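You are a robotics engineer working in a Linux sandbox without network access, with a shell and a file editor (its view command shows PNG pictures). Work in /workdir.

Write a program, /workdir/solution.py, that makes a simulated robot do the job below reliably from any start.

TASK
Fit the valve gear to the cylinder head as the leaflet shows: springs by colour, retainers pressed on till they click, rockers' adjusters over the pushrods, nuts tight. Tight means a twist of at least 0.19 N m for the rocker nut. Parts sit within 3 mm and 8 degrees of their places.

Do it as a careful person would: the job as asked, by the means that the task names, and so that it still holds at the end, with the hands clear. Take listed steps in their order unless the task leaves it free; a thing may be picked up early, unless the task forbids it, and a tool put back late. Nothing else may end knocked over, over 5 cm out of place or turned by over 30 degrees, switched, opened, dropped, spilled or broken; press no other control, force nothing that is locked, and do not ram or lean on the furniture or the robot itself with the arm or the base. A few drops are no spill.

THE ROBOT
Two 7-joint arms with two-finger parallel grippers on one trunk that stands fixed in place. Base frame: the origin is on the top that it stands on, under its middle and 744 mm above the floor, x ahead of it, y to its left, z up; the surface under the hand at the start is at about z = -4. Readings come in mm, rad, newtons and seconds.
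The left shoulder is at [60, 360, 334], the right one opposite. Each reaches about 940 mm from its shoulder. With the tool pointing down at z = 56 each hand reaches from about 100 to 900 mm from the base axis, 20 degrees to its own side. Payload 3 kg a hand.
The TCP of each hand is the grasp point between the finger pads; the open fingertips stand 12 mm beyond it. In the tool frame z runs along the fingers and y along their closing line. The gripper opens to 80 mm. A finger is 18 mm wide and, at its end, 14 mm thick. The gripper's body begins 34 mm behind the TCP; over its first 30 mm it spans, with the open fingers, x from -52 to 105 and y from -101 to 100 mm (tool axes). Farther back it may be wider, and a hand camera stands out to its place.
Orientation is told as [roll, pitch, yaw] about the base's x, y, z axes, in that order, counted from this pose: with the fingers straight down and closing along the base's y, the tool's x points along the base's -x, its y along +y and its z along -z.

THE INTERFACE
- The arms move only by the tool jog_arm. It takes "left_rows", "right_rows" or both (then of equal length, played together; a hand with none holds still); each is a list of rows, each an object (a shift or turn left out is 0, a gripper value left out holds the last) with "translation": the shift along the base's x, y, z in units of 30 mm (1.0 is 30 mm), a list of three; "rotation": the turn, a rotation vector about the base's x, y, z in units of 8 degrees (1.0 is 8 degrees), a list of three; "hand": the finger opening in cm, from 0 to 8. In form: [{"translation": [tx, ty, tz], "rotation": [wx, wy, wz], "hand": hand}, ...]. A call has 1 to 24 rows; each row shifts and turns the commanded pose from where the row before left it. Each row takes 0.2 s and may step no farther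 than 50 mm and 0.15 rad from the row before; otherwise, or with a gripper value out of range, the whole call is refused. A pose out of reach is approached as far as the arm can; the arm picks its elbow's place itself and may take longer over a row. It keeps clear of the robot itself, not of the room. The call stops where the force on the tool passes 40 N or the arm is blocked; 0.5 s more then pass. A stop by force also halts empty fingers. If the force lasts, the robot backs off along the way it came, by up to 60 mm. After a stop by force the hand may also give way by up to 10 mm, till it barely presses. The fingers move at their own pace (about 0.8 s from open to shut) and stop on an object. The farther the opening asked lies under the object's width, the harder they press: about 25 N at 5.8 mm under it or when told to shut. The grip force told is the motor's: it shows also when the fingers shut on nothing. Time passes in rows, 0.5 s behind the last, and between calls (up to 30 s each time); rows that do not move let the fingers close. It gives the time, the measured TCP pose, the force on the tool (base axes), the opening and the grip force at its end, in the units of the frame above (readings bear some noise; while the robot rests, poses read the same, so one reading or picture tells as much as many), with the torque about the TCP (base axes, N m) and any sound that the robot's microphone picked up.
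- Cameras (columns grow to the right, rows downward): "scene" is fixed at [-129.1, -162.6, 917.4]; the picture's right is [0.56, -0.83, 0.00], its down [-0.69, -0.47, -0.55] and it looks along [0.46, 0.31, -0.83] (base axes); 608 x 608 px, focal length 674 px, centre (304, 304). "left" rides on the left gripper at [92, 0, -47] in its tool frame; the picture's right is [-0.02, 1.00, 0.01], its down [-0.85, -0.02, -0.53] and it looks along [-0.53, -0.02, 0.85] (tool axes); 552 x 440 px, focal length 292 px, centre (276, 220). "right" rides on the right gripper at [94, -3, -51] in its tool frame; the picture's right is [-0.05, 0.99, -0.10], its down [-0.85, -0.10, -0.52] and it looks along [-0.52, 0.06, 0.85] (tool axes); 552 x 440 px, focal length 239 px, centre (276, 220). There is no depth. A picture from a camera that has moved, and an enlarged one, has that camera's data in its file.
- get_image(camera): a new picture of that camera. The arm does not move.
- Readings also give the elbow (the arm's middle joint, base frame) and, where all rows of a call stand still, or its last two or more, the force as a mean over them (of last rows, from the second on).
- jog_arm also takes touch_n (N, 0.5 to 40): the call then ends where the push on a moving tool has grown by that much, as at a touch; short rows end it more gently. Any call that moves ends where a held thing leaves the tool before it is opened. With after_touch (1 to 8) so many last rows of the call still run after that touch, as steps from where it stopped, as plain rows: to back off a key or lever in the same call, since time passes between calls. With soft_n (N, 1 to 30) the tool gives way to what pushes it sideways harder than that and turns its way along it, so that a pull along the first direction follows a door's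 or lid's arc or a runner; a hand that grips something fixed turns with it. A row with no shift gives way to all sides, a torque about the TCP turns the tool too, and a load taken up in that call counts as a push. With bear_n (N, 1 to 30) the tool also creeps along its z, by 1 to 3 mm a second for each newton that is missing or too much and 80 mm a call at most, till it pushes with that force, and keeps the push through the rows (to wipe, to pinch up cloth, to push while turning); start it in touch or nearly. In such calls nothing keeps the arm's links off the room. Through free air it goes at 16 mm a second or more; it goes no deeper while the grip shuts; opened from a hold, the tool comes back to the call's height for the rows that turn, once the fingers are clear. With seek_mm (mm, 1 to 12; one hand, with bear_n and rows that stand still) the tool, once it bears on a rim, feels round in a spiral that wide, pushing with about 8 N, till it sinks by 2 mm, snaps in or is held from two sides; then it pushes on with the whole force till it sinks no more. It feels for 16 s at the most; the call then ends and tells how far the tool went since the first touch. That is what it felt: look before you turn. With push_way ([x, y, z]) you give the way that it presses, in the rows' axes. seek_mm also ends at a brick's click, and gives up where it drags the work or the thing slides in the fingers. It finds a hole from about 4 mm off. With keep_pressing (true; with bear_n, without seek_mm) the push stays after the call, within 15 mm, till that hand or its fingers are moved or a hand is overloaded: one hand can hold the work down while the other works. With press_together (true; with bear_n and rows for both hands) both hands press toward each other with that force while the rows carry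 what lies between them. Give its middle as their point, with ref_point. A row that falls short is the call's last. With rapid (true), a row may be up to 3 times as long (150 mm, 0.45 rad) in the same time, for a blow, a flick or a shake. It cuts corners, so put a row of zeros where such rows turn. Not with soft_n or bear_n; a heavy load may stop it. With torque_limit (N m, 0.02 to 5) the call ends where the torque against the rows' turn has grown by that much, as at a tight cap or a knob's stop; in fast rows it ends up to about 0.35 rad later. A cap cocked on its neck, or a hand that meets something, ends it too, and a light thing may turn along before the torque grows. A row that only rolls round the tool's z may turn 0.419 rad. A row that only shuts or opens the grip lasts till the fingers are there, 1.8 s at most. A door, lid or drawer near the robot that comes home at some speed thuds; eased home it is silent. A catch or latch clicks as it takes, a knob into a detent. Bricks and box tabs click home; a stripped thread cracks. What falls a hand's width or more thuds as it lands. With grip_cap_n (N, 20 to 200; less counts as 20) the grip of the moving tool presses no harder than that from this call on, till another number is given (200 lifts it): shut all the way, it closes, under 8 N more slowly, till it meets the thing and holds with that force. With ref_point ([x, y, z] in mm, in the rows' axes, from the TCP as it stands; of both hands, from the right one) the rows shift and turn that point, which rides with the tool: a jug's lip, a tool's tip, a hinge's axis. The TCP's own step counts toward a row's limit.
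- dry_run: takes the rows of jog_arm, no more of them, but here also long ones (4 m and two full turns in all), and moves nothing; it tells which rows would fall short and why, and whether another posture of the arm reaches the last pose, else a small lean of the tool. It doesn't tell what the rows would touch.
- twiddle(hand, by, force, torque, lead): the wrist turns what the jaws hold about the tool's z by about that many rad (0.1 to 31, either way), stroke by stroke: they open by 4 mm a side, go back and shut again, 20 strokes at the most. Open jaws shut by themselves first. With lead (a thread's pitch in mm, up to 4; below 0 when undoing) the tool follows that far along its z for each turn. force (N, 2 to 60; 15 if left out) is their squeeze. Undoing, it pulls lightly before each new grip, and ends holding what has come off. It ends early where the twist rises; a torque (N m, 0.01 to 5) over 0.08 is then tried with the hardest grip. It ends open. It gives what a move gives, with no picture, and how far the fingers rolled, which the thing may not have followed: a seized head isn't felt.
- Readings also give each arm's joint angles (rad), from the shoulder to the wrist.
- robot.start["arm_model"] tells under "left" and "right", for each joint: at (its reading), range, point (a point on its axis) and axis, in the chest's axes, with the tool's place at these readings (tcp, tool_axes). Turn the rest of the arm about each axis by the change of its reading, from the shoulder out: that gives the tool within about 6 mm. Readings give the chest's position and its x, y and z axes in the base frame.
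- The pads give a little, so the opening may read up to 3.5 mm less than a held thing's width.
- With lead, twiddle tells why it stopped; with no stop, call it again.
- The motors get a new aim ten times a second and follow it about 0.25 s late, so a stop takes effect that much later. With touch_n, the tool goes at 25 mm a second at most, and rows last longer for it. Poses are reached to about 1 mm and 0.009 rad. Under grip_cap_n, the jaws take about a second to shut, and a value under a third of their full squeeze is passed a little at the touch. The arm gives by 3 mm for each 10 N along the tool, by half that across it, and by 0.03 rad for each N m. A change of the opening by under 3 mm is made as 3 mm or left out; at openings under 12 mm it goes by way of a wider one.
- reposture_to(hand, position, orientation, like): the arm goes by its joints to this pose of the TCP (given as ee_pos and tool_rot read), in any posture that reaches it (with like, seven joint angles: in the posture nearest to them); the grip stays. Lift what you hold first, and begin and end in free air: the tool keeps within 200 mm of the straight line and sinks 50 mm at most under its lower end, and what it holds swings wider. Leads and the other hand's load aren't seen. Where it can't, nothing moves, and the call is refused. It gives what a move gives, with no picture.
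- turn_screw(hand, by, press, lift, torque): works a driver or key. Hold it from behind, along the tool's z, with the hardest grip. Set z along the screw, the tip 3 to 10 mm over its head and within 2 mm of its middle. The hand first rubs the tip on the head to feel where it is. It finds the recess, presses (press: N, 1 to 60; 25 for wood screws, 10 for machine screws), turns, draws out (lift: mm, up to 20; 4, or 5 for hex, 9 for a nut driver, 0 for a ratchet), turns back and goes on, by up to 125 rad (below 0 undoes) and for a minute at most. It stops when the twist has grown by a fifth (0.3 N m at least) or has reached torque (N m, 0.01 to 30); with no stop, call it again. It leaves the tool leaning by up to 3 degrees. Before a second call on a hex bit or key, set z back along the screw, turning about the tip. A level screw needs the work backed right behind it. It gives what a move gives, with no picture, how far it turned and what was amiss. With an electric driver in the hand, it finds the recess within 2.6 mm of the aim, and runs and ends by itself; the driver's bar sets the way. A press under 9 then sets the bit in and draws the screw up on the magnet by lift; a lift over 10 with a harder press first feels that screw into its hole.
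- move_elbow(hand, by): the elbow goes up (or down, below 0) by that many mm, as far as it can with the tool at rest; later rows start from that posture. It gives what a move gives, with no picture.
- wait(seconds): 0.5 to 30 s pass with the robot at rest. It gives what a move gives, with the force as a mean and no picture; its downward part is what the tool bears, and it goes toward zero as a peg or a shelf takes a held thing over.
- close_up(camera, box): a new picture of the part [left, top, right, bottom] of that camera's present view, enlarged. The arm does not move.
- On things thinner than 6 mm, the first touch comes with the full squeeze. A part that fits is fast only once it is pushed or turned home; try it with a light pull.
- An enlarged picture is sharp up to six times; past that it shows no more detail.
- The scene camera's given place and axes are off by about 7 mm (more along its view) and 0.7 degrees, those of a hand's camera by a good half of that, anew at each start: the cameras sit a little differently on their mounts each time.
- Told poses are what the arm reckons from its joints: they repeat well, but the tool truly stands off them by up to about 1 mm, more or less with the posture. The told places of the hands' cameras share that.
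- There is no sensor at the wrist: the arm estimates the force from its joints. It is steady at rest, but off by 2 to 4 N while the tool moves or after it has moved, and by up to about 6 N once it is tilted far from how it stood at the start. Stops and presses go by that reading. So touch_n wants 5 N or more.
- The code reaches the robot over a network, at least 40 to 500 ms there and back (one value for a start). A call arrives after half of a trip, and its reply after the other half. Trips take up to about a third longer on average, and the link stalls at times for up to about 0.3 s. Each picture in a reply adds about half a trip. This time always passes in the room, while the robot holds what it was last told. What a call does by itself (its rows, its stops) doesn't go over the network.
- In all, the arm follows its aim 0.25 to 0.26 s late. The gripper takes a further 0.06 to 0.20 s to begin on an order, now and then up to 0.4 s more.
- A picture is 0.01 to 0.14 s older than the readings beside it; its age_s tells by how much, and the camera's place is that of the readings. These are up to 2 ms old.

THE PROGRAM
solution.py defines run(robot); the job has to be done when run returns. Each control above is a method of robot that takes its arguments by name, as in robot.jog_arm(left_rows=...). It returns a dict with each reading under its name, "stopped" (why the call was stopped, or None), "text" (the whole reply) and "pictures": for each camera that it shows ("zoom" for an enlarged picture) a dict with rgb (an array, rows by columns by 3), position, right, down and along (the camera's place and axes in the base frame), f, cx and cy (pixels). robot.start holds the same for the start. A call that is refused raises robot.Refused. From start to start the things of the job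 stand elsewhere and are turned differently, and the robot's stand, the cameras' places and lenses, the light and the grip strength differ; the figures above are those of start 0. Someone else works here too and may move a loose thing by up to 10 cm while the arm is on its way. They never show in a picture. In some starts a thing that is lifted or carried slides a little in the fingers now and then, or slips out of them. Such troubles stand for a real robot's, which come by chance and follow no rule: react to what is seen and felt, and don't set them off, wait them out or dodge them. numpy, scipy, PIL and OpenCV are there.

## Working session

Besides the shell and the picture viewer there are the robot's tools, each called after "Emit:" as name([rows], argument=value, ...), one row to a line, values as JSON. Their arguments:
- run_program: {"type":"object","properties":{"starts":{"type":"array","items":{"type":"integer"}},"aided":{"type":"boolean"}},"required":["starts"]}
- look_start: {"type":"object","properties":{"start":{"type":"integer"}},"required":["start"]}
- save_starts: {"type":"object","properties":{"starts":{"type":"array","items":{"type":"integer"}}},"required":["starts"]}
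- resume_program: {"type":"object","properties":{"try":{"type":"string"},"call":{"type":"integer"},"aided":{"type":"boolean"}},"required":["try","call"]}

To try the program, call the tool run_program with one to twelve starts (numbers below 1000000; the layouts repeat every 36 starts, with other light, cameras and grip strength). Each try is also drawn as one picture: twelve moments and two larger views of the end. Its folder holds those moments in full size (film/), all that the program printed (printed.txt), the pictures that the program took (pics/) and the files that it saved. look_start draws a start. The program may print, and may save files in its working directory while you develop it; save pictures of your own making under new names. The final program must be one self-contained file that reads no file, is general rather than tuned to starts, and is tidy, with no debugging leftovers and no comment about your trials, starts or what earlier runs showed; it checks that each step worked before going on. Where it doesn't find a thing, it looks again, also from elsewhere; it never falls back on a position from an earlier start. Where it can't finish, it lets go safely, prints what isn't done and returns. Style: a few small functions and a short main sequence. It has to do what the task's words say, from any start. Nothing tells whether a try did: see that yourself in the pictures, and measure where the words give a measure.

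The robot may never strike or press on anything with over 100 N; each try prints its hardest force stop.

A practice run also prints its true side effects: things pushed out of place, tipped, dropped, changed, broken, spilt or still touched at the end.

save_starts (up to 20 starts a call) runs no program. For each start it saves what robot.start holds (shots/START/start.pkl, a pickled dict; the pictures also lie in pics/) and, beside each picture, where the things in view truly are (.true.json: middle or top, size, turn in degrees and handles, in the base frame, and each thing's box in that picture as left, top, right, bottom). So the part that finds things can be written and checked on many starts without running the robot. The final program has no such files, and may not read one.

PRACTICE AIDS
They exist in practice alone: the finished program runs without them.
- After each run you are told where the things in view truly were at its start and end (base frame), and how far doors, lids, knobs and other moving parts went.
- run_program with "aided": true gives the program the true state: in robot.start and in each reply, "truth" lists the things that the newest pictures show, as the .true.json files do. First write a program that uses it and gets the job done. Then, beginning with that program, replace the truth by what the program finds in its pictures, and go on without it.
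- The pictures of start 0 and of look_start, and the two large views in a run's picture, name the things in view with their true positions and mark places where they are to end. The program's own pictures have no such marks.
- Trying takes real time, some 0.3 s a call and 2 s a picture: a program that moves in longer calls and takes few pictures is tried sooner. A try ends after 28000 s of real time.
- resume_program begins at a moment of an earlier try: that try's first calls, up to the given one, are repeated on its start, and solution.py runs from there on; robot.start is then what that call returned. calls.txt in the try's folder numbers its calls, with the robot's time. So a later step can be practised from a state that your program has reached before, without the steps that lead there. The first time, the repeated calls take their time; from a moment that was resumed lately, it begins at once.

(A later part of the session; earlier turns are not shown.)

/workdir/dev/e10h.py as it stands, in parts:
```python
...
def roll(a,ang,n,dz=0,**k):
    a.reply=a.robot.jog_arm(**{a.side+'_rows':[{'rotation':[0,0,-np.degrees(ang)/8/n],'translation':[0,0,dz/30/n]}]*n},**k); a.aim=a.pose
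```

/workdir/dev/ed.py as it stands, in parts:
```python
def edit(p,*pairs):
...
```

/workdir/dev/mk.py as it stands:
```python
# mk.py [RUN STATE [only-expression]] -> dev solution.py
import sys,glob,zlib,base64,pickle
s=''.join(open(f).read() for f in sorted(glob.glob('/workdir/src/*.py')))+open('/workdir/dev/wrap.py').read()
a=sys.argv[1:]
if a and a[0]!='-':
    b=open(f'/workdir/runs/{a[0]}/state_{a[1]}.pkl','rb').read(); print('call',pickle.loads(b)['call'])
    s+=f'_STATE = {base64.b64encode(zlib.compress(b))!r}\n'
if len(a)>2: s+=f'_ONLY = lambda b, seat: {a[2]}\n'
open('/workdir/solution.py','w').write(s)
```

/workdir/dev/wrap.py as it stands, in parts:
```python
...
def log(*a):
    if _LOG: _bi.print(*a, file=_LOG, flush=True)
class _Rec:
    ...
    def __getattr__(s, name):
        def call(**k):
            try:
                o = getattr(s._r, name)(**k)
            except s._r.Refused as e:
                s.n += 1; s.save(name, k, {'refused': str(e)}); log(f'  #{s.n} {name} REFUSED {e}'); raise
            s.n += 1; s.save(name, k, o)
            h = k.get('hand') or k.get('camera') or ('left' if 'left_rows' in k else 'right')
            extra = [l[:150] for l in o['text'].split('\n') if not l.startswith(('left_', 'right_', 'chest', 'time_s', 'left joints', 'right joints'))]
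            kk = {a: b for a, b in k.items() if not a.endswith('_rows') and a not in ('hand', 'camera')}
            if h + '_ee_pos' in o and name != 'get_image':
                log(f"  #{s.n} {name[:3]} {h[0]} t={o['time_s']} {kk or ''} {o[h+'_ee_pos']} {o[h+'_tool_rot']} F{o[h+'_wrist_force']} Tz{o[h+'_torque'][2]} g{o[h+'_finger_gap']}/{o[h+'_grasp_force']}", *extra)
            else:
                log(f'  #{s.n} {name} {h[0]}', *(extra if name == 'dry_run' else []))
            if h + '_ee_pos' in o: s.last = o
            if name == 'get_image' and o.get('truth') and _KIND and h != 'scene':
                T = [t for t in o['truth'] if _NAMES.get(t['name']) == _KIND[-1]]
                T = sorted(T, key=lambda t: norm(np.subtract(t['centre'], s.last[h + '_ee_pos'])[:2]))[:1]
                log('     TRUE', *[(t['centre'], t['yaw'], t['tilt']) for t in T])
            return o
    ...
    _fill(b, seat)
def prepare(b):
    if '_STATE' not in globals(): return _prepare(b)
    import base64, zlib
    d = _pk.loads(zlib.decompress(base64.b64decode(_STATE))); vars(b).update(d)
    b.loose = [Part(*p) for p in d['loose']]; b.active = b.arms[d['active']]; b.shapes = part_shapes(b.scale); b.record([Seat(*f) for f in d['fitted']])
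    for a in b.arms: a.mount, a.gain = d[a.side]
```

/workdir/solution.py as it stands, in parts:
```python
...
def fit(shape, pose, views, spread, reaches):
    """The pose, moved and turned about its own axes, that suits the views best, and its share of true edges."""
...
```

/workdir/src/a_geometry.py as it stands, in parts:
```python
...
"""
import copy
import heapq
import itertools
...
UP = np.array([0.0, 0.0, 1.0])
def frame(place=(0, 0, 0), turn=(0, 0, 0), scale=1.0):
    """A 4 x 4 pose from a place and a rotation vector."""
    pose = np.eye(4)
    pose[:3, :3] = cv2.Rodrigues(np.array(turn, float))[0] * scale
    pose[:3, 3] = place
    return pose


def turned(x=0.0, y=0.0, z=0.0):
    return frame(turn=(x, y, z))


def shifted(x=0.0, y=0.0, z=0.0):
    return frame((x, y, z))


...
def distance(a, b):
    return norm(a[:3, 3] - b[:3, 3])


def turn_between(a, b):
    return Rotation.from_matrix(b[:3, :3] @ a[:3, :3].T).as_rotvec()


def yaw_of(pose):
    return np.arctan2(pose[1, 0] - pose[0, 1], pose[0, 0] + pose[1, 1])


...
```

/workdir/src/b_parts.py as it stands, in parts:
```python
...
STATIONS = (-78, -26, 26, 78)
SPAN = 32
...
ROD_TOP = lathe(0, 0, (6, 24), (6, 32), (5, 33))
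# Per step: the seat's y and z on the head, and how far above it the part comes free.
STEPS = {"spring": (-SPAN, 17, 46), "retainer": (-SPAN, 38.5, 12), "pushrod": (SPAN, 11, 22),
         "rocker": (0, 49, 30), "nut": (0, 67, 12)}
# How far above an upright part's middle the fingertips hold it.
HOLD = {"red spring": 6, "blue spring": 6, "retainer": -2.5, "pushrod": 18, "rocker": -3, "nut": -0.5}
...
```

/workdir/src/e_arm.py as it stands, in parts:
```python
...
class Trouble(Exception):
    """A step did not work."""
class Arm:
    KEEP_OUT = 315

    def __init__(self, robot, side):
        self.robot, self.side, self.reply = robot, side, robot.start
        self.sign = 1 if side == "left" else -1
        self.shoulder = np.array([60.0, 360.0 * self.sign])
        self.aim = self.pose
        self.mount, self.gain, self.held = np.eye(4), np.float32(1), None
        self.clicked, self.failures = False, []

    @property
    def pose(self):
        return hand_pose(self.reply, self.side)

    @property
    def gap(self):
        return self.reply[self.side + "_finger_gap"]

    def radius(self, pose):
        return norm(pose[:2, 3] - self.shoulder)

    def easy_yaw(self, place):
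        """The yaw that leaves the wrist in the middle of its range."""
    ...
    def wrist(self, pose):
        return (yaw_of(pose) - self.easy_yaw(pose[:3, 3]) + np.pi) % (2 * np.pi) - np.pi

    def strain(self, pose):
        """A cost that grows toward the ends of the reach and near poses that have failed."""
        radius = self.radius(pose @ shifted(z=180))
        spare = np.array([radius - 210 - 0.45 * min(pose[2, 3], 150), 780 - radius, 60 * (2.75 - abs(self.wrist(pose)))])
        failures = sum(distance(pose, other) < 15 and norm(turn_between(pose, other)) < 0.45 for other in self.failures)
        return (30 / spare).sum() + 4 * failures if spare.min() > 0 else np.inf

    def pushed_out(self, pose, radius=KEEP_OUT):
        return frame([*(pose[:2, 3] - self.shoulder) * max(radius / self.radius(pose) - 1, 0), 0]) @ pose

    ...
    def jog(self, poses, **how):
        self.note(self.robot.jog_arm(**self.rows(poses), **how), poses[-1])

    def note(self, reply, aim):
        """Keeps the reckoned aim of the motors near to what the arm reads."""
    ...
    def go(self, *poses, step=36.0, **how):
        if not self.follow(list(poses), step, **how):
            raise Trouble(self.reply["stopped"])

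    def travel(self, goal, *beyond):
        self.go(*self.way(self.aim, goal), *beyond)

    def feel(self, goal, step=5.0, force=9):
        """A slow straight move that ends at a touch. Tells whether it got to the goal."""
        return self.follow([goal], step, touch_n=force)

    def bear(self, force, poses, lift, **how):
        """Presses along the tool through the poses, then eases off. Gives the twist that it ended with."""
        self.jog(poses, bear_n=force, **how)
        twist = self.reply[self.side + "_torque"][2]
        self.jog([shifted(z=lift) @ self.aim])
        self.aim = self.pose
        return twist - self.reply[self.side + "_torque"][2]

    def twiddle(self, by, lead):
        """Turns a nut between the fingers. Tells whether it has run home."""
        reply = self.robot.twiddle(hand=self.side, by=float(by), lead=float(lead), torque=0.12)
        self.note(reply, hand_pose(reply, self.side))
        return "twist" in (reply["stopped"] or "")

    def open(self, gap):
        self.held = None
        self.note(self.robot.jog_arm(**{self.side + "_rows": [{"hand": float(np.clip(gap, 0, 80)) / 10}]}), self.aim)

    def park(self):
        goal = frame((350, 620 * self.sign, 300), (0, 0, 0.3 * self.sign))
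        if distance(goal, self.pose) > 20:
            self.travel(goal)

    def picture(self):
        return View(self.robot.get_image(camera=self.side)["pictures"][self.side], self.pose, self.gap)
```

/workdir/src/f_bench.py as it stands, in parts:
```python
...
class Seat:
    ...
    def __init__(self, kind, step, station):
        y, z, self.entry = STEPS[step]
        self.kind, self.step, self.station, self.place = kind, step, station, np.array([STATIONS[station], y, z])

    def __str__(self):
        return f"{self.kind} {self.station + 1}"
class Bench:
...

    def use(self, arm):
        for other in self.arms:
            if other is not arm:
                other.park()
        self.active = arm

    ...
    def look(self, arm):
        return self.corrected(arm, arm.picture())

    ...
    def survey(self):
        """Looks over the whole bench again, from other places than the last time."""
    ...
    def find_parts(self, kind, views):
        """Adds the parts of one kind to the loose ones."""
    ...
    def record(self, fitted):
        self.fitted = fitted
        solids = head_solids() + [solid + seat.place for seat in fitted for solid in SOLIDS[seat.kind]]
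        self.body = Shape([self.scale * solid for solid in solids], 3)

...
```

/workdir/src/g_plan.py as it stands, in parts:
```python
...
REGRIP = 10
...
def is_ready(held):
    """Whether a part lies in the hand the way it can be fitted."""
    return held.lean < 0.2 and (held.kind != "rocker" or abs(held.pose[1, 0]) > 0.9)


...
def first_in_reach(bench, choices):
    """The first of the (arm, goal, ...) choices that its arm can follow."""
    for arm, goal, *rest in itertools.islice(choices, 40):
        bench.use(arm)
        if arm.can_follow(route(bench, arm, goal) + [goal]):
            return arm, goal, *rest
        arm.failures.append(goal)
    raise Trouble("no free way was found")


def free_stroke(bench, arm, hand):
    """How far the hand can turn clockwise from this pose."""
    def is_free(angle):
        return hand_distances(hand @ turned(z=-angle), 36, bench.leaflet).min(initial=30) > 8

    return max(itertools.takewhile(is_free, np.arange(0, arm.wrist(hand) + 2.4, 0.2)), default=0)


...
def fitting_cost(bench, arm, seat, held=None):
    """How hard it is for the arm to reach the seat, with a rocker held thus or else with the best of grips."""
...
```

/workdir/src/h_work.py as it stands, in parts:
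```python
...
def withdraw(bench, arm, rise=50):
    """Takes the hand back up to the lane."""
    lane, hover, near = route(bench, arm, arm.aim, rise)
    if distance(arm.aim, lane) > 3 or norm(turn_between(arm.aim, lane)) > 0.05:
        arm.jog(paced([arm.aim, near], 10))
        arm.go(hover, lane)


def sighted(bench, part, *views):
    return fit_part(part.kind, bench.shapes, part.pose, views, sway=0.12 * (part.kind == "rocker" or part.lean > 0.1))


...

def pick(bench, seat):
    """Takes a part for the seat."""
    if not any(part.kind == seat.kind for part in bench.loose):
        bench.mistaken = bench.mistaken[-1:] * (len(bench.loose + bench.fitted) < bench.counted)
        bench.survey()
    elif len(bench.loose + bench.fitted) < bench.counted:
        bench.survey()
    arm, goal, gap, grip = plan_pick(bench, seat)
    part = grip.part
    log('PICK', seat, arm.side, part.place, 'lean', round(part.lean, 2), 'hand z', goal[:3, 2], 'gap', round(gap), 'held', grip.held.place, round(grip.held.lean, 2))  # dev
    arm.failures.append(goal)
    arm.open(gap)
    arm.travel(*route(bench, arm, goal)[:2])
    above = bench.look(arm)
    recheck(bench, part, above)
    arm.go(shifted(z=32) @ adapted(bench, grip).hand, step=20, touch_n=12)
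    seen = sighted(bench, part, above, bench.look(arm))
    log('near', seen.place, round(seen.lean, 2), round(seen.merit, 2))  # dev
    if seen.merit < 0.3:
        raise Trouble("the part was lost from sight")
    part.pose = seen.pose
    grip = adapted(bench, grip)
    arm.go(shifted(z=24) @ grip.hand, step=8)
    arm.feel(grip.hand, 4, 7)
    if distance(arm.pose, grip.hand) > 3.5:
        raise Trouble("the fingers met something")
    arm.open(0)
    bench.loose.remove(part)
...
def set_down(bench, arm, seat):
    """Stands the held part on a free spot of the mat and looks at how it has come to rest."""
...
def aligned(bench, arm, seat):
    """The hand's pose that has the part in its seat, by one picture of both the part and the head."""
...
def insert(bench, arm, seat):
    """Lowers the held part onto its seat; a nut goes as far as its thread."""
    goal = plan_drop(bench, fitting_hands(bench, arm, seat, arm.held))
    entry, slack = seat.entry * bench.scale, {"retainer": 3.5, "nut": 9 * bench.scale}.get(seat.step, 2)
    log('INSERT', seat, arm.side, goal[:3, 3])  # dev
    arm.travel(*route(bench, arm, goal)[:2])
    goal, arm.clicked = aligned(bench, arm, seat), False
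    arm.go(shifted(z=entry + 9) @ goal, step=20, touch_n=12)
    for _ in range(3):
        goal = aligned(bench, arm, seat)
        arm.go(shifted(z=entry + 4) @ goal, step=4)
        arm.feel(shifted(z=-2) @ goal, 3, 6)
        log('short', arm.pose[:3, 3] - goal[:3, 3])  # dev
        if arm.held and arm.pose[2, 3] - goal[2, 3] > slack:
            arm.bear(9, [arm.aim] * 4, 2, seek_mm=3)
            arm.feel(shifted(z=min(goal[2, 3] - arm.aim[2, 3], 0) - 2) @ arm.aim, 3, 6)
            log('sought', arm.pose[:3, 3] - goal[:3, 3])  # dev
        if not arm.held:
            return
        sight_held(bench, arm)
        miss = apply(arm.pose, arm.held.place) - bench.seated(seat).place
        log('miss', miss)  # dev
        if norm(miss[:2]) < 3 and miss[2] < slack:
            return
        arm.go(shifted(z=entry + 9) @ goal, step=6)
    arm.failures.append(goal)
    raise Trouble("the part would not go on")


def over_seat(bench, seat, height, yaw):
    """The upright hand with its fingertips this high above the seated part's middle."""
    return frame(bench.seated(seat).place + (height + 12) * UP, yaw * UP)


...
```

View /workdir/runs/025_start38/film.png

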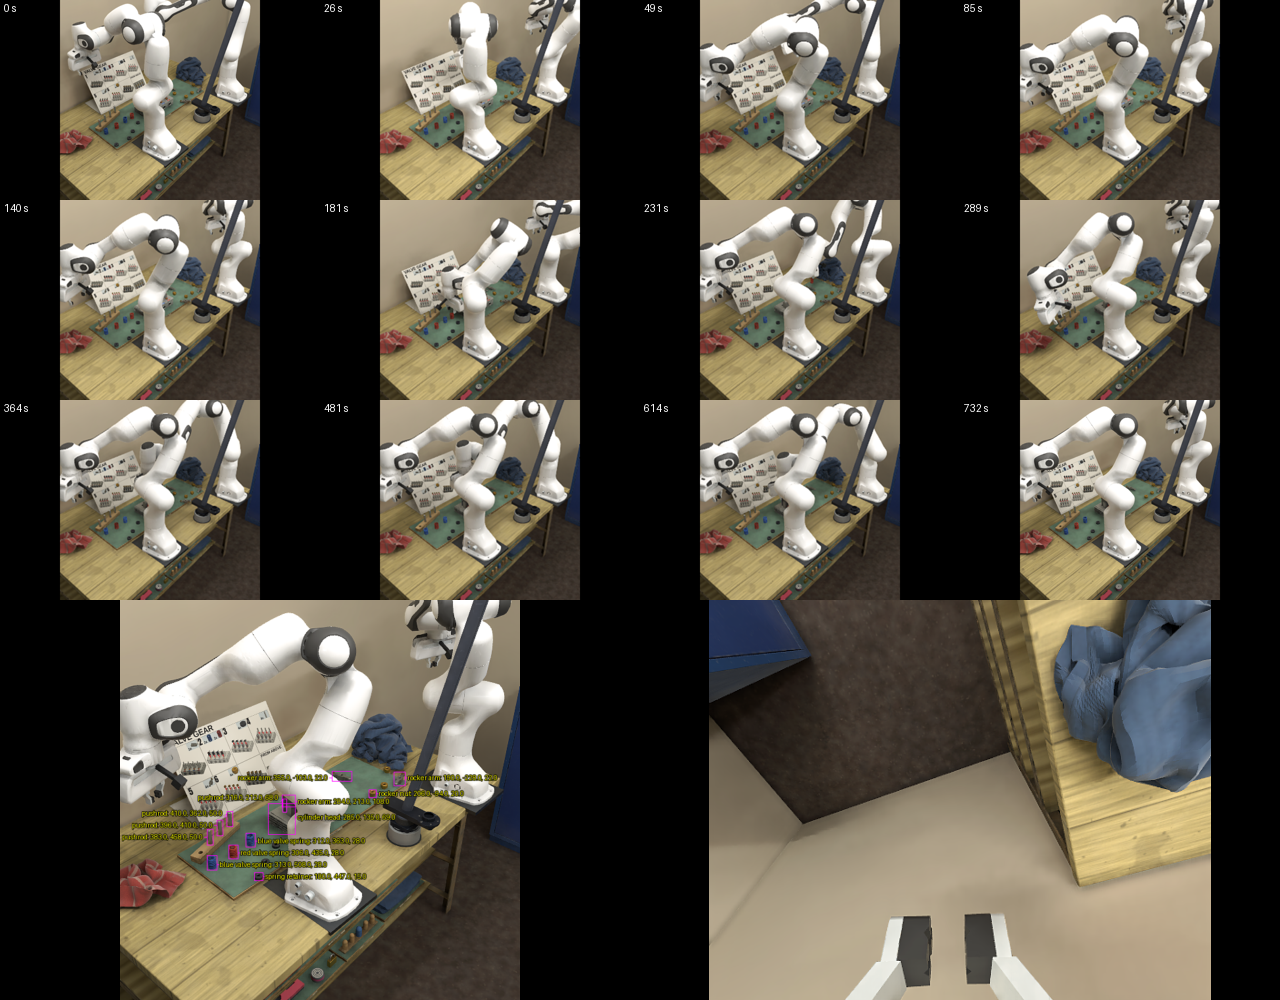

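```bash
cd /workdir && cat > /tmp/e.py <<'E'
import sys; sys.path.insert(0,'/workdir/dev')
from ed import edit
edit('e_arm.py',
('    KEEP_OUT = 315\n','    KEEP_OUT = 315\n    PARKED = [-0.99, -0.35, 0.0, 2.5, 0.0, 1.0, -0.79]\n'),
('''    def radius(self''','''    @property
    def joints(self):
        return np.array(self.reply[self.side + "_joint angles"])

    def radius(self'''),
(('        spare = np.array(','    def pushed_out'),'''        spare = np.array([radius - 210 - 0.45 * min(pose[2, 3], 150), 780 - radius, 360 + self.sign * pose[1, 3],
                          60 * (2.75 - abs(self.wrist(pose)))])
        failed = sum(1 + 3 * (norm(turn_between(pose, other)) < 0.45) for other in self.failures if distance(pose, other) < 25)
        return (30 / spare).sum() + failed if spare.min() > 0 else np.inf

'''),
('''    def twiddle(self''','''    def roll(self, angle):
        self.jog([self.aim @ turned(z=a) for a in np.linspace(0, angle, int(abs(angle) / 0.38) + 2)[1:]])

    def twiddle(self'''),
(('    def park','    def picture'),'''    def park(self):
        """Gets out of the other arm's way, and undoes the drift of the elbow."""
        place, turn = [290, 710 * self.sign, 300], [0, 0, 0.2 * self.sign]
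        if distance(frame(place), self.pose) > 20:
            self.travel(frame(place, turn))
        if abs(self.joints - self.PARKED).max() > 0.3:
            with contextlib.suppress(self.robot.Refused):
                self.note(self.robot.reposture_to(hand=self.side, position=place, orientation=turn, like=self.PARKED),
                          frame(place, turn))

'''))
edit('a_geometry.py',('import copy\n','import contextlib\nimport copy\n'))
edit('f_bench.py',
('''self.kind, self.step, self.station, self.place = kind, step, station, np.array([STATIONS[station], y, z])
''','''self.kind, self.step, self.station, self.place = kind, step, station, np.array([STATIONS[station], y, z])
        self.yaw = None
'''),
('y, z, self.entry = STEPS','y, z, self.entry, self.slack = STEPS'),
('''    def use(self, arm):''','''    @property
    def lacks_part(self):
        return len(self.loose + self.fitted) < self.counted

    def use(self, arm):'''))
edit('b_parts.py',(('# Per step','# How far above an upright'),'''# Per step: the seat's y and z on the head, how far above it the part comes free, and how far it may rest when let go.
STEPS = {"spring": (-SPAN, 17, 46, 2.5), "retainer": (-SPAN, 38.5, 12, 4), "pushrod": (SPAN, 11, 22, 2.5),
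         "rocker": (0, 49, 30, 2), "nut": (0, 67, 12, 8.5)}
'''))
edit('g_plan.py',('islice(choices, 40)','islice(choices, 8)'))
edit('h_work.py',
(('''    if not any(part.kind == seat.kind for part in bench.loose):''','    arm, goal, gap, grip = plan_pick'),''),
('''def pick(bench, seat):''','''def search(bench, kind):
    """Looks for a part that has gone astray: first under the hand, then all over the bench."""
    if bench.lacks_part:
        bench.find_parts(kind, [bench.look(bench.active)])
    if bench.lacks_part:
        bench.survey()
    if not any(part.kind == kind for part in bench.loose):
        bench.mistaken = []
        bench.survey()


def pick(bench, seat):'''),
('''    seen = sighted(bench, part, above, bench.look(arm))
    log('near', seen.place, round(seen.lean, 2), round(seen.merit, 2))  # dev
    if seen.merit < 0.3:
''','''    near = bench.look(arm)
    seen = sighted(bench, part, above, near)
    log('near', seen.place, round(seen.lean, 2), round(seen.merit, 2), round(sighted(bench, seen, near).merit, 2), 'q', arm.joints)  # dev
    if sighted(bench, seen, near).merit < 0.22:
'''),
('''entry, slack = seat.entry * bench.scale, {"retainer": 3.5, "nut": 9 * bench.scale}.get(seat.step, 2)''','''entry, slack = seat.entry * bench.scale, seat.slack * bench.scale'''),
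('''goal, arm.clicked = aligned(bench, arm, seat), False''','''goal, seat.yaw, arm.clicked = aligned(bench, arm, seat), yaw_of(goal), False'''),
("log('miss', miss)","log('miss', miss, 'q', arm.joints)"),
(('def over_seat','def prepare'),'''def over_seat(bench, seat, height):
    """The upright hand with its fingertips this high above the seated part's middle."""
    return frame(bench.seated(seat).place + (height + 12) * UP, seat.yaw * UP)


def is_on_seat(bench, arm, seat):
    """Looks whether the part is on its seat, and if in doubt from another side too."""
    seated, shape = bench.seated(seat), bench.shapes["rod top" if seat.step == "pushrod" else seat.kind]
    above = over_seat(bench, seat, (82 - seat.place[2]) * bench.scale + 14)
    for hand in (above, above @ frame(25 * UP, np.copysign(2, -arm.wrist(above)) * UP)):
        arm.travel(hand)
        view = bench.look(arm)
        pose, support = max((fit(shape, shifted(z=z) @ seated.pose, [view], [1, 1, 1, 0.03, 0.03, 0.02], [6, 4, 3, 2, 2])
                             for z in np.arange(0, seat.slack, 3)), key=lambda f: f[1])
        log('confirm', seat, pose[:3, 3] - seated.place, pose[:3, 2], round(support, 2), 'empty', round(fit(shape, seated.pose @ shifted(52 * bench.scale), [view], [1, 1, 1, 0.03, 0.03, 0.02], [6, 4, 3, 2, 2])[1], 2))  # dev
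        if support > 0.38 and bench.is_home(seat, pose):
            return True
    return False


def touch_top(bench, arm, seat):
    """Sets the fingertips on the part, either side of its hole. Gives its height above its seat."""
    top = bench.shapes[seat.kind].corners[:, 2].max()
    if abs(arm.gap - 13) > 2:
        arm.go(shifted(z=over_seat(bench, seat, top + 10)[2, 3] - arm.aim[2, 3]) @ arm.aim, step=12)
        arm.open(13)
    arm.travel(over_seat(bench, seat, top + 9))
    if arm.feel(over_seat(bench, seat, top - 6), 2.5, 6):
        raise Trouble("the part could not be felt on its seat")
    log('top', arm.pose[:3, 3] - over_seat(bench, seat, top)[:3, 3])  # dev
    return arm.pose[2, 3] - over_seat(bench, seat, top)[2, 3]


def click_home(bench, arm, seat):
    touch_top(bench, arm, seat)
    for force in (22, 30, 30):
        arm.bear(force, [arm.aim] * 6, 0.4 * force)
        if arm.clicked:
            return
    arm.feel(shifted(z=-20) @ arm.aim, 1, 34)
    if not arm.clicked:
        raise Trouble("the retainer did not click")


def run_down(bench, arm, seat):
    """Spins the nut down its thread, stroke by stroke, till it stops."""
    start = over_seat(bench, seat, 1.5)
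    stroke = max(free_stroke(bench, arm, start), 0.6)
    if not arm.held or arm.held.lean > 0.06 or abs(arm.held.place[0]) > 2:
        arm.open(25 * bench.scale + 12)
    for _ in range(int(48 / stroke)):
        if not arm.held:
            arm.roll(arm.wrist(start) - arm.wrist(arm.aim))
            arm.go(start, step=5, touch_n=12)
        arm.held = None
        if arm.twiddle(stroke, 1.2 * bench.scale):
            return


def tighten(bench, arm, seat):
    """The pads slip on the nut's side before it is tight, so the fingertips finish it, pressed on its top."""
    run_down(bench, arm, seat)
    twists = []
    while len(twists) < 3 or np.mean(twists[-3:]) < 0.22:
        if len(twists) > 7 or touch_top(bench, arm, seat) > 2:
            raise Trouble("the nut did not come tight")
        force = min((24.5 if len(twists) < 4 else 28) / bench.scale, 30)
        arm.jog([arm.aim] * 4, bear_n=force)
        twists.append(arm.bear(force, [arm.aim @ turned(z=-0.05 * n) for n in range(1, 8)], 22))
    log('twists', np.array(twists))  # dev


def bring(bench, seat):
    """Takes a part one step nearer to its seat. Tells whether it is there."""
    withdraw(bench, bench.active)
    if bench.active.held:
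        set_down(bench, bench.active, seat)
    elif seat.yaw is not None and is_on_seat(bench, bench.active, seat):
        return True
    seat.yaw = None
    withdraw(bench, bench.active)
    search(bench, seat.kind)
    pick(bench, seat)
    arm = bench.active
    handover = REGRIP + min(fitting_cost(bench, other, seat) for other in bench.arms)
    if not is_ready(arm.held) or fitting_cost(bench, arm, seat, arm.held) >= handover:
        return False
    insert(bench, arm, seat)
    if seat.step == "nut" and arm.held:
        run_down(bench, arm, seat)
    elif arm.held:
        arm.open(arm.gap + 8)
    arm.go(shifted(z=22) @ arm.aim, step=8)
    return is_on_seat(bench, arm, seat)


def secure(bench, seat):
    if seat.step == "retainer":
        click_home(bench, bench.active, seat)
    if seat.step == "nut":
        tighten(bench, bench.active, seat)
    bench.record(bench.fitted + [seat])
    return True


def persist(action, tries, bench, seat):
    for _ in range(tries):
        try:
            if action(bench, seat):
                return
        except (Trouble, bench.active.robot.Refused) as trouble:
            print(f"{seat}: {trouble}")
    raise Trouble(f"{seat} could not be fitted")


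def fill(bench, seat):
    for arm in bench.arms:
        arm.failures = arm.failures[-8:]
    persist(bring, 16, bench, seat)
    persist(secure, 4, bench, seat)


'''))
E
python3 /tmp/e.py; sed -i "s/if name == 'get_image' and o.get('truth') and _KIND and h != 'scene':/if name == 'get_image' and o.get('truth') and _KIND and h != 'scene' and s.last[h + '_finger_gap'] > 3:/" dev/wrap.py
python3 dev/mk.py - - "seat.step=='rocker' or seat.step=='nut' and seat.station==0"; python3 -c "import runpy;runpy.run_path('solution.py')"
```

```text
(no output)
```

Emit:
run_program(starts=[1,2,7,13,10,27], aided=true)

```text
start 1: the program crashed; ended at 178 s after 89 calls; force stops 0; side effects: none; picture: runs/026_start1/film.png
truly, at the start (base frame, mm): cylinder head middle [298.0, 130.0, 64.0], turned -92.0 degrees; red valve spring middle [367.0, 331.0, 22.0], turned 103.0 degrees; pushrod middle [418.0, 289.0, 44.0], turned 63.0 degrees; rocker arm middle [175.0, 109.0, 5.0], turned 3.0 degrees; blue valve spring middle [381.0, 445.0, 22.0], turned 144.0 degrees; pushrod middle [422.0, 340.0, 44.0], turned 93.0 degrees; rocker arm middle [406.0, 149.0, 16.0], turned -4.0 degrees; blue valve spring middle [333.0, 310.0, 22.0], turned -49.0 degrees; pushrod middle [425.0, 391.0, 44.0], turned 159.0 degrees; rocker arm middle [305.0, -121.0, 16.0], turned 159.0 degrees; red valve spring middle [322.0, 382.0, 22.0], turned -19.0 degrees; pushrod middle [429.0, 443.0, 44.0], turned -97.0 degrees; rocker arm middle [168.0, -192.0, 9.0], turned -38.0 degrees; spring retainer middle [171.0, 431.0, -2.0], turned 125.0 degrees; rocker nut middle [248.0, -33.0, 13.0], turned -160.0 degrees; spring retainer middle [261.0, 404.0, 9.0], turned 119.0 degrees
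truly, at the end (base frame, mm): cylinder head middle [298.0, 130.0, 64.0], turned -92.0 degrees; red valve spring middle [367.0, 331.0, 22.0], turned 103.0 degrees; pushrod middle [418.0, 289.0, 44.0], turned 63.0 degrees; rocker arm middle [175.0, 109.0, 5.0], turned 3.0 degrees; blue valve spring middle [381.0, 445.0, 22.0], turned 144.0 degrees; pushrod middle [422.0, 340.0, 44.0], turned 93.0 degrees; rocker arm middle [406.0, 149.0, 16.0], turned -4.0 degrees; blue valve spring middle [333.0, 310.0, 22.0], turned -49.0 degrees; pushrod middle [425.0, 391.0, 44.0], turned 159.0 degrees; rocker arm middle [300.0, 210.0, 104.0], turned -92.0 degrees; red valve spring middle [322.0, 382.0, 22.0], turned -19.0 degrees; pushrod middle [429.0, 443.0, 44.0], turned -97.0 degrees; rocker arm middle [168.0, -192.0, 9.0], turned -38.0 degrees; spring retainer middle [171.0, 431.0, -2.0], turned 125.0 degrees; rocker nut middle [248.0, -33.0, 13.0], turned -160.0 degrees; spring retainer middle [261.0, 404.0, 9.0], turned 119.0 degrees
Traceback (most recent call last):
  File "solution.py", line 1469, in run
    _real_run(_Rec(robot))
    ~~~~~~~~~^^^^^^^^^^^^^
  File "solution.py", line 1420, in run
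    fill(bench, Seat(bench.colours[station] if step == "spring" else step, step, station))
    ~~~~^^^^^^^^^^^^^^^^^^^^^^^^^^^^^^^^^^^^^^^^^^^^^^^^^^^^^^^^^^^^^^^^^^^^^^^^^^^^^^^^^^
  File "solution.py", line 1486, in fill
    _fill(b, seat)
    ~~~~~^^^^^^^^^
  File "solution.py", line 1390, in fill
    persist(bring, 16, bench, seat)
    ~~~~~~~^^^^^^^^^^^^^^^^^^^^^^^^
  File "solution.py", line 1380, in persist
    if action(bench, seat):
       ~~~~~~^^^^^^^^^^^^^
  File "solution.py", line 1365, in bring
    return is_on_seat(bench, arm, seat)
  File "solution.py", line 1287, in is_on_seat
    if support > 0.38 and bench.is_home(seat, pose):
                          ^^^^^^^^^^^^^
AttributeError: 'Bench' object has no attribute 'is_home'

start 2: the program crashed; ended at 175 s after 89 calls; force stops 0; side effects: none; picture: runs/026_start2/film.png
truly, at the start (base frame, mm): cylinder head middle [287.0, 134.0, 70.0], turned -91.0 degrees; red valve spring middle [310.0, 309.0, 28.0], turned 1.0 degrees; pushrod middle [404.0, 359.0, 50.0], turned 33.0 degrees; rocker arm middle [152.0, -37.0, 9.0], turned 11.0 degrees; blue valve spring middle [313.0, 508.0, 28.0], turned -68.0 degrees; pushrod middle [391.0, 408.0, 50.0], turned -177.0 degrees; rocker arm middle [352.0, -102.0, 22.0], turned -75.0 degrees; blue valve spring middle [311.0, 362.0, 28.0], turned 151.0 degrees; pushrod middle [377.0, 457.0, 50.0], turned 176.0 degrees; rocker arm middle [382.0, -48.0, 22.0], turned -66.0 degrees; red valve spring middle [306.0, 433.0, 28.0], turned -59.0 degrees; pushrod middle [364.0, 507.0, 50.0], turned 13.0 degrees; rocker arm middle [198.0, -244.0, 22.0], turned 66.0 degrees; spring retainer middle [193.0, 529.0, 15.0], turned 88.0 degrees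; rocker nut middle [290.0, -69.0, 20.0], turned -40.0 degrees; spring retainer middle [180.0, 446.0, 15.0], turned 55.0 degrees
truly, at the end (base frame, mm): cylinder head middle [287.0, 134.0, 70.0], turned -91.0 degrees; red valve spring middle [310.0, 309.0, 28.0], turned 1.0 degrees; pushrod middle [404.0, 359.0, 50.0], turned 33.0 degrees; rocker arm middle [152.0, -37.0, 9.0], turned 11.0 degrees; blue valve spring middle [313.0, 508.0, 28.0], turned -68.0 degrees; pushrod middle [391.0, 408.0, 50.0], turned -177.0 degrees; rocker arm middle [352.0, -102.0, 22.0], turned -75.0 degrees; blue valve spring middle [311.0, 362.0, 28.0], turned 151.0 degrees; pushrod middle [377.0, 457.0, 50.0], turned 176.0 degrees; rocker arm middle [285.0, 214.0, 110.0], turned -91.0 degrees; red valve spring middle [306.0, 433.0, 28.0], turned -59.0 degrees; pushrod middle [364.0, 507.0, 50.0], turned 13.0 degrees; rocker nut middle [290.0, -69.0, 20.0], turned -40.0 degrees; spring retainer middle [211.0, 392.0, 15.0], turned -3.0 degrees; spring retainer middle [247.0, 318.0, 15.0], turned -140.0 degrees; rocker nut middle [285.0, -269.0, 11.0], turned 0.0 degrees
Traceback (most recent call last):
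  File "solution.py", line 1469, in run
    _real_run(_Rec(robot))
    ~~~~~~~~~^^^^^^^^^^^^^
  File "solution.py", line 1420, in run
    fill(bench, Seat(bench.colours[station] if step == "spring" else step, step, station))
    ~~~~^^^^^^^^^^^^^^^^^^^^^^^^^^^^^^^^^^^^^^^^^^^^^^^^^^^^^^^^^^^^^^^^^^^^^^^^^^^^^^^^^^
  File "solution.py", line 1486, in fill
    _fill(b, seat)
    ~~~~~^^^^^^^^^
  File "solution.py", line 1390, in fill
    persist(bring, 16, bench, seat)
    ~~~~~~~^^^^^^^^^^^^^^^^^^^^^^^^
  File "solution.py", line 1380, in persist
    if action(bench, seat):
       ~~~~~~^^^^^^^^^^^^^
  File "solution.py", line 1365, in bring
    return is_on_seat(bench, arm, seat)
  File "solution.py", line 1287, in is_on_seat
    if support > 0.38 and bench.is_home(seat, pose):
                          ^^^^^^^^^^^^^
AttributeError: 'Bench' object has no attribute 'is_home'

start 7: the program crashed; ended at 169 s after 86 calls; force stops 1, the hardest at 48 N; side effects: none; picture: runs/026_start7/film.png
truly, at the start (base frame, mm): cylinder head middle [327.0, 217.0, 63.0], turned -94.0 degrees; red valve spring middle [344.0, 359.0, 25.0], turned 169.0 degrees; pushrod middle [425.0, 404.0, 45.0], turned -17.0 degrees; rocker arm middle [470.0, 157.0, 20.0], turned 0.0 degrees; blue valve spring middle [345.0, 547.0, 25.0], turned 157.0 degrees; pushrod middle [431.0, 450.0, 45.0], turned -4.0 degrees; rocker arm middle [200.0, 67.0, 8.0], turned -1.0 degrees; blue valve spring middle [325.0, 463.0, 25.0], turned -153.0 degrees; pushrod middle [438.0, 496.0, 45.0], turned 86.0 degrees; rocker arm middle [213.0, -86.0, 12.0], turned 23.0 degrees; red valve spring middle [385.0, 463.0, 25.0], turned -176.0 degrees; pushrod middle [445.0, 542.0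, 45.0], turned 155.0 degrees; rocker arm middle [377.0, -101.0, 20.0], turned -88.0 degrees; spring retainer middle [150.0, 524.0, 1.0], turned 78.0 degrees; rocker nut middle [312.0, 56.0, 18.0], turned 148.0 degrees; spring retainer middle [285.0, 479.0, 13.0], turned -128.0 degrees
truly, at the end (base frame, mm): cylinder head middle [327.0, 217.0, 63.0], turned -94.0 degrees; red valve spring middle [344.0, 359.0, 25.0], turned 169.0 degrees; pushrod middle [425.0, 404.0, 45.0], turned -17.0 degrees; rocker arm middle [470.0, 157.0, 20.0], turned 0.0 degrees; blue valve spring middle [345.0, 547.0, 25.0], turned 157.0 degrees; pushrod middle [431.0, 450.0, 45.0], turned -4.0 degrees; blue valve spring middle [325.0, 463.0, 25.0], turned -153.0 degrees; pushrod middle [438.0, 496.0, 45.0], turned 86.0 degrees; rocker arm middle [214.0, -86.0, 12.0], turned 23.0 degrees; red valve spring middle [385.0, 463.0, 25.0], turned -176.0 degrees; pushrod middle [445.0, 542.0, 45.0], turned 155.0 degrees; rocker arm middle [330.0, 289.0, 99.0], turned -94.0 degrees; spring retainer middle [150.0, 524.0, 1.0], turned 78.0 degrees; rocker nut middle [312.0, 56.0, 18.0], turned 148.0 degrees; spring retainer middle [285.0, 479.0, 13.0], turned -128.0 degrees; spring retainer middle [221.0, 396.0, 13.0], turned -145.0 degrees
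Traceback (most recent call last):
  File "solution.py", line 1469, in run
    _real_run(_Rec(robot))
    ~~~~~~~~~^^^^^^^^^^^^^
  File "solution.py", line 1420, in run
    fill(bench, Seat(bench.colours[station] if step == "spring" else step, step, station))
    ~~~~^^^^^^^^^^^^^^^^^^^^^^^^^^^^^^^^^^^^^^^^^^^^^^^^^^^^^^^^^^^^^^^^^^^^^^^^^^^^^^^^^^
  File "solution.py", line 1486, in fill
    _fill(b, seat)
    ~~~~~^^^^^^^^^
  File "solution.py", line 1390, in fill
    persist(bring, 16, bench, seat)
    ~~~~~~~^^^^^^^^^^^^^^^^^^^^^^^^
  File "solution.py", line 1380, in persist
    if action(bench, seat):
       ~~~~~~^^^^^^^^^^^^^
  File "solution.py", line 1365, in bring
    return is_on_seat(bench, arm, seat)
  File "solution.py", line 1287, in is_on_seat
    if support > 0.38 and bench.is_home(seat, pose):
                          ^^^^^^^^^^^^^
AttributeError: 'Bench' object has no attribute 'is_home'

start 13: the program crashed; ended at 208 s after 113 calls; force stops 0; side effects: none; picture: runs/026_start13/film.png
truly, at the start (base frame, mm): cylinder head middle [254.0, 143.0, 63.0], turned -77.0 degrees; red valve spring middle [275.0, 487.0, 22.0], turned -154.0 degrees; pushrod middle [379.0, 332.0, 44.0], turned 61.0 degrees; rocker arm middle [165.0, -269.0, 1.0], turned -141.0 degrees; blue valve spring middle [293.0, 392.0, 22.0], turned 102.0 degrees; pushrod middle [364.0, 380.0, 44.0], turned 173.0 degrees; rocker arm middle [465.0, -90.0, 6.0], turned 81.0 degrees; blue valve spring middle [363.0, 249.0, 22.0], turned 137.0 degrees; pushrod middle [349.0, 428.0, 44.0], turned 62.0 degrees; rocker arm middle [436.0, -199.0, 16.0], turned -139.0 degrees; red valve spring middle [247.0, 435.0, 22.0], turned 128.0 degrees; pushrod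 middle [333.0, 476.0, 44.0], turned -134.0 degrees; rocker arm middle [348.0, -214.0, 16.0], turned -28.0 degrees; spring retainer middle [163.0, 473.0, 9.0], turned 114.0 degrees; rocker nut middle [226.0, -21.0, 14.0], turned -9.0 degrees; spring retainer middle [188.0, 419.0, 9.0], turned 81.0 degrees
truly, at the end (base frame, mm): cylinder head middle [254.0, 143.0, 63.0], turned -77.0 degrees; red valve spring middle [275.0, 487.0, 22.0], turned -154.0 degrees; pushrod middle [379.0, 332.0, 44.0], turned 61.0 degrees; rocker arm middle [165.0, -269.0, 1.0], turned -141.0 degrees; blue valve spring middle [293.0, 392.0, 22.0], turned 102.0 degrees; pushrod middle [364.0, 380.0, 44.0], turned 173.0 degrees; blue valve spring middle [363.0, 249.0, 22.0], turned 137.0 degrees; pushrod middle [349.0, 428.0, 44.0], turned 62.0 degrees; rocker arm middle [366.0, -32.0, 16.0], turned -180.0 degrees; red valve spring middle [247.0, 435.0, 22.0], turned 128.0 degrees; pushrod middle [333.0, 476.0, 44.0], turned -134.0 degrees; rocker arm middle [235.0, 219.0, 103.0], turned -77.0 degrees; spring retainer middle [163.0, 473.0, 9.0], turned 114.0 degrees; rocker nut middle [226.0, -21.0, 14.0], turned -9.0 degrees; spring retainer middle [188.0, 419.0, 9.0], turned 81.0 degrees; rocker nut middle [227.0, -70.0, 14.0], turned -174.0 degrees
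rocker 1: no free way was found
Traceback (most recent call last):
  File "solution.py", line 1469, in run
    _real_run(_Rec(robot))
    ~~~~~~~~~^^^^^^^^^^^^^
  File "solution.py", line 1420, in run
    fill(bench, Seat(bench.colours[station] if step == "spring" else step, step, station))
    ~~~~^^^^^^^^^^^^^^^^^^^^^^^^^^^^^^^^^^^^^^^^^^^^^^^^^^^^^^^^^^^^^^^^^^^^^^^^^^^^^^^^^^
  File "solution.py", line 1486, in fill
    _fill(b, seat)
    ~~~~~^^^^^^^^^
  File "solution.py", line 1390, in fill
    persist(bring, 16, bench, seat)
    ~~~~~~~^^^^^^^^^^^^^^^^^^^^^^^^
  File "solution.py", line 1380, in persist
    if action(bench, seat):
       ~~~~~~^^^^^^^^^^^^^
  File "solution.py", line 1365, in bring
    return is_on_seat(bench, arm, seat)
  File "solution.py", line 1287, in is_on_seat
    if support > 0.38 and bench.is_home(seat, pose):
                          ^^^^^^^^^^^^^
AttributeError: 'Bench' object has no attribute 'is_home'

start 10: the program crashed; ended at 170 s after 89 calls; force stops 0; side effects: none; picture: runs/026_start10/film.png
truly, at the start (base frame, mm): cylinder head middle [264.0, 85.0, 69.0], turned -88.0 degrees; red valve spring middle [268.0, 323.0, 26.0], turned 6.0 degrees; pushrod middle [384.0, 236.0, 49.0], turned 6.0 degrees; rocker arm middle [293.0, -161.0, 20.0], turned 8.0 degrees; blue valve spring middle [291.0, 383.0, 26.0], turned 97.0 degrees; pushrod middle [371.0, 287.0, 49.0], turned 138.0 degrees; rocker arm middle [152.0, -2.0, 10.0], turned 147.0 degrees; blue valve spring middle [294.0, 454.0, 26.0], turned 67.0 degrees; pushrod middle [358.0, 338.0, 49.0], turned -81.0 degrees; rocker arm middle [369.0, -162.0, 20.0], turned -173.0 degrees; red valve spring middle [277.0, 254.0, 26.0], turned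 4.0 degrees; pushrod middle [344.0, 388.0, 49.0], turned 150.0 degrees; rocker arm middle [324.0, -305.0, 11.0], turned 16.0 degrees; rocker nut middle [197.0, -113.0, 18.0], turned -1.0 degrees; spring retainer middle [174.0, 390.0, 13.0], turned 153.0 degrees; rocker nut middle [248.0, -130.0, 18.0], turned 13.0 degrees
truly, at the end (base frame, mm): cylinder head middle [264.0, 85.0, 69.0], turned -88.0 degrees; red valve spring middle [268.0, 323.0, 26.0], turned 6.0 degrees; pushrod middle [384.0, 236.0, 49.0], turned 6.0 degrees; rocker arm middle [293.0, -161.0, 20.0], turned 8.0 degrees; blue valve spring middle [291.0, 383.0, 26.0], turned 97.0 degrees; pushrod middle [371.0, 287.0, 49.0], turned 138.0 degrees; rocker arm middle [152.0, -2.0, 10.0], turned 148.0 degrees; blue valve spring middle [294.0, 454.0, 26.0], turned 67.0 degrees; pushrod middle [358.0, 338.0, 49.0], turned -81.0 degrees; rocker arm middle [260.0, 167.0, 110.0], turned -88.0 degrees; red valve spring middle [277.0, 254.0, 26.0], turned 4.0 degrees; pushrod middle [344.0, 388.0, 49.0], turned 150.0 degrees; spring retainer middle [118.0, 491.0, 2.0], turned 26.0 degrees; rocker nut middle [197.0, -113.0, 18.0], turned -1.0 degrees; spring retainer middle [174.0, 390.0, 13.0], turned 153.0 degrees; rocker nut middle [248.0, -130.0, 18.0], turned 13.0 degrees
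Traceback (most recent call last):
  File "solution.py", line 1469, in run
    _real_run(_Rec(robot))
    ~~~~~~~~~^^^^^^^^^^^^^
  File "solution.py", line 1420, in run
    fill(bench, Seat(bench.colours[station] if step == "spring" else step, step, station))
    ~~~~^^^^^^^^^^^^^^^^^^^^^^^^^^^^^^^^^^^^^^^^^^^^^^^^^^^^^^^^^^^^^^^^^^^^^^^^^^^^^^^^^^
  File "solution.py", line 1486, in fill
    _fill(b, seat)
    ~~~~~^^^^^^^^^
  File "solution.py", line 1390, in fill
    persist(bring, 16, bench, seat)
    ~~~~~~~^^^^^^^^^^^^^^^^^^^^^^^^
  File "solution.py", line 1380, in persist
    if action(bench, seat):
       ~~~~~~^^^^^^^^^^^^^
  File "solution.py", line 1365, in bring
    return is_on_seat(bench, arm, seat)
  File "solution.py", line 1287, in is_on_seat
    if support > 0.38 and bench.is_home(seat, pose):
                          ^^^^^^^^^^^^^
AttributeError: 'Bench' object has no attribute 'is_home'

start 27: the program crashed; ended at 206 s after 89 calls; force stops 0; side effects: none; picture: runs/026_start27/film.png
truly, at the start (base frame, mm): cylinder head middle [309.0, -80.0, 69.0], turned -85.0 degrees; red valve spring middle [341.0, 143.0, 25.0], turned -112.0 degrees; pushrod middle [378.0, 294.0, 48.0], turned 152.0 degrees; rocker arm middle [175.0, -52.0, 8.0], turned -159.0 degrees; blue valve spring middle [338.0, 185.0, 25.0], turned 88.0 degrees; pushrod middle [387.0, 241.0, 48.0], turned -11.0 degrees; rocker arm middle [212.0, -377.0, 9.0], turned -146.0 degrees; blue valve spring middle [310.0, 303.0, 25.0], turned -137.0 degrees; pushrod middle [396.0, 188.0, 48.0], turned -91.0 degrees; rocker arm middle [514.0, -376.0, 14.0], turned 100.0 degrees; red valve spring middle [335.0, 87.0, 25.0], turned 86.0 degrees; pushrod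 middle [404.0, 135.0, 48.0], turned -7.0 degrees; rocker arm middle [419.0, -148.0, 19.0], turned 160.0 degrees; spring retainer middle [178.0, 287.0, 11.0], turned 7.0 degrees; rocker nut middle [260.0, -285.0, 16.0], turned 96.0 degrees; spring retainer middle [226.0, 207.0, 11.0], turned 24.0 degrees
truly, at the end (base frame, mm): cylinder head middle [309.0, -80.0, 69.0], turned -85.0 degrees; red valve spring middle [341.0, 143.0, 25.0], turned -112.0 degrees; pushrod middle [378.0, 294.0, 48.0], turned 152.0 degrees; rocker arm middle [175.0, -52.0, 8.0], turned -159.0 degrees; blue valve spring middle [338.0, 185.0, 25.0], turned 88.0 degrees; pushrod middle [387.0, 241.0, 48.0], turned -11.0 degrees; rocker arm middle [212.0, -377.0, 9.0], turned -146.0 degrees; blue valve spring middle [310.0, 303.0, 25.0], turned -137.0 degrees; pushrod middle [396.0, 188.0, 48.0], turned -91.0 degrees; rocker arm middle [300.0, 3.0, 111.0], turned -85.0 degrees; red valve spring middle [335.0, 87.0, 25.0], turned 86.0 degrees; pushrod middle [404.0, 135.0, 48.0], turned -7.0 degrees; rocker arm middle [419.0, -148.0, 19.0], turned 160.0 degrees; spring retainer middle [178.0, 287.0, 11.0], turned 7.0 degrees; rocker nut middle [260.0, -285.0, 16.0], turned 96.0 degrees; spring retainer middle [226.0, 207.0, 11.0], turned 24.0 degrees
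Traceback (most recent call last):
  File "solution.py", line 1469, in run
    _real_run(_Rec(robot))
    ~~~~~~~~~^^^^^^^^^^^^^
  File "solution.py", line 1420, in run
    fill(bench, Seat(bench.colours[station] if step == "spring" else step, step, station))
    ~~~~^^^^^^^^^^^^^^^^^^^^^^^^^^^^^^^^^^^^^^^^^^^^^^^^^^^^^^^^^^^^^^^^^^^^^^^^^^^^^^^^^^
  File "solution.py", line 1486, in fill
    _fill(b, seat)
    ~~~~~^^^^^^^^^
  File "solution.py", line 1390, in fill
    persist(bring, 16, bench, seat)
    ~~~~~~~^^^^^^^^^^^^^^^^^^^^^^^^
  File "solution.py", line 1380, in persist
    if action(bench, seat):
       ~~~~~~^^^^^^^^^^^^^
  File "solution.py", line 1365, in bring
    return is_on_seat(bench, arm, seat)
  File "solution.py", line 1287, in is_on_seat
    if support > 0.38 and bench.is_home(seat, pose):
                          ^^^^^^^^^^^^^
AttributeError: 'Bench' object has no attribute 'is_home'
```

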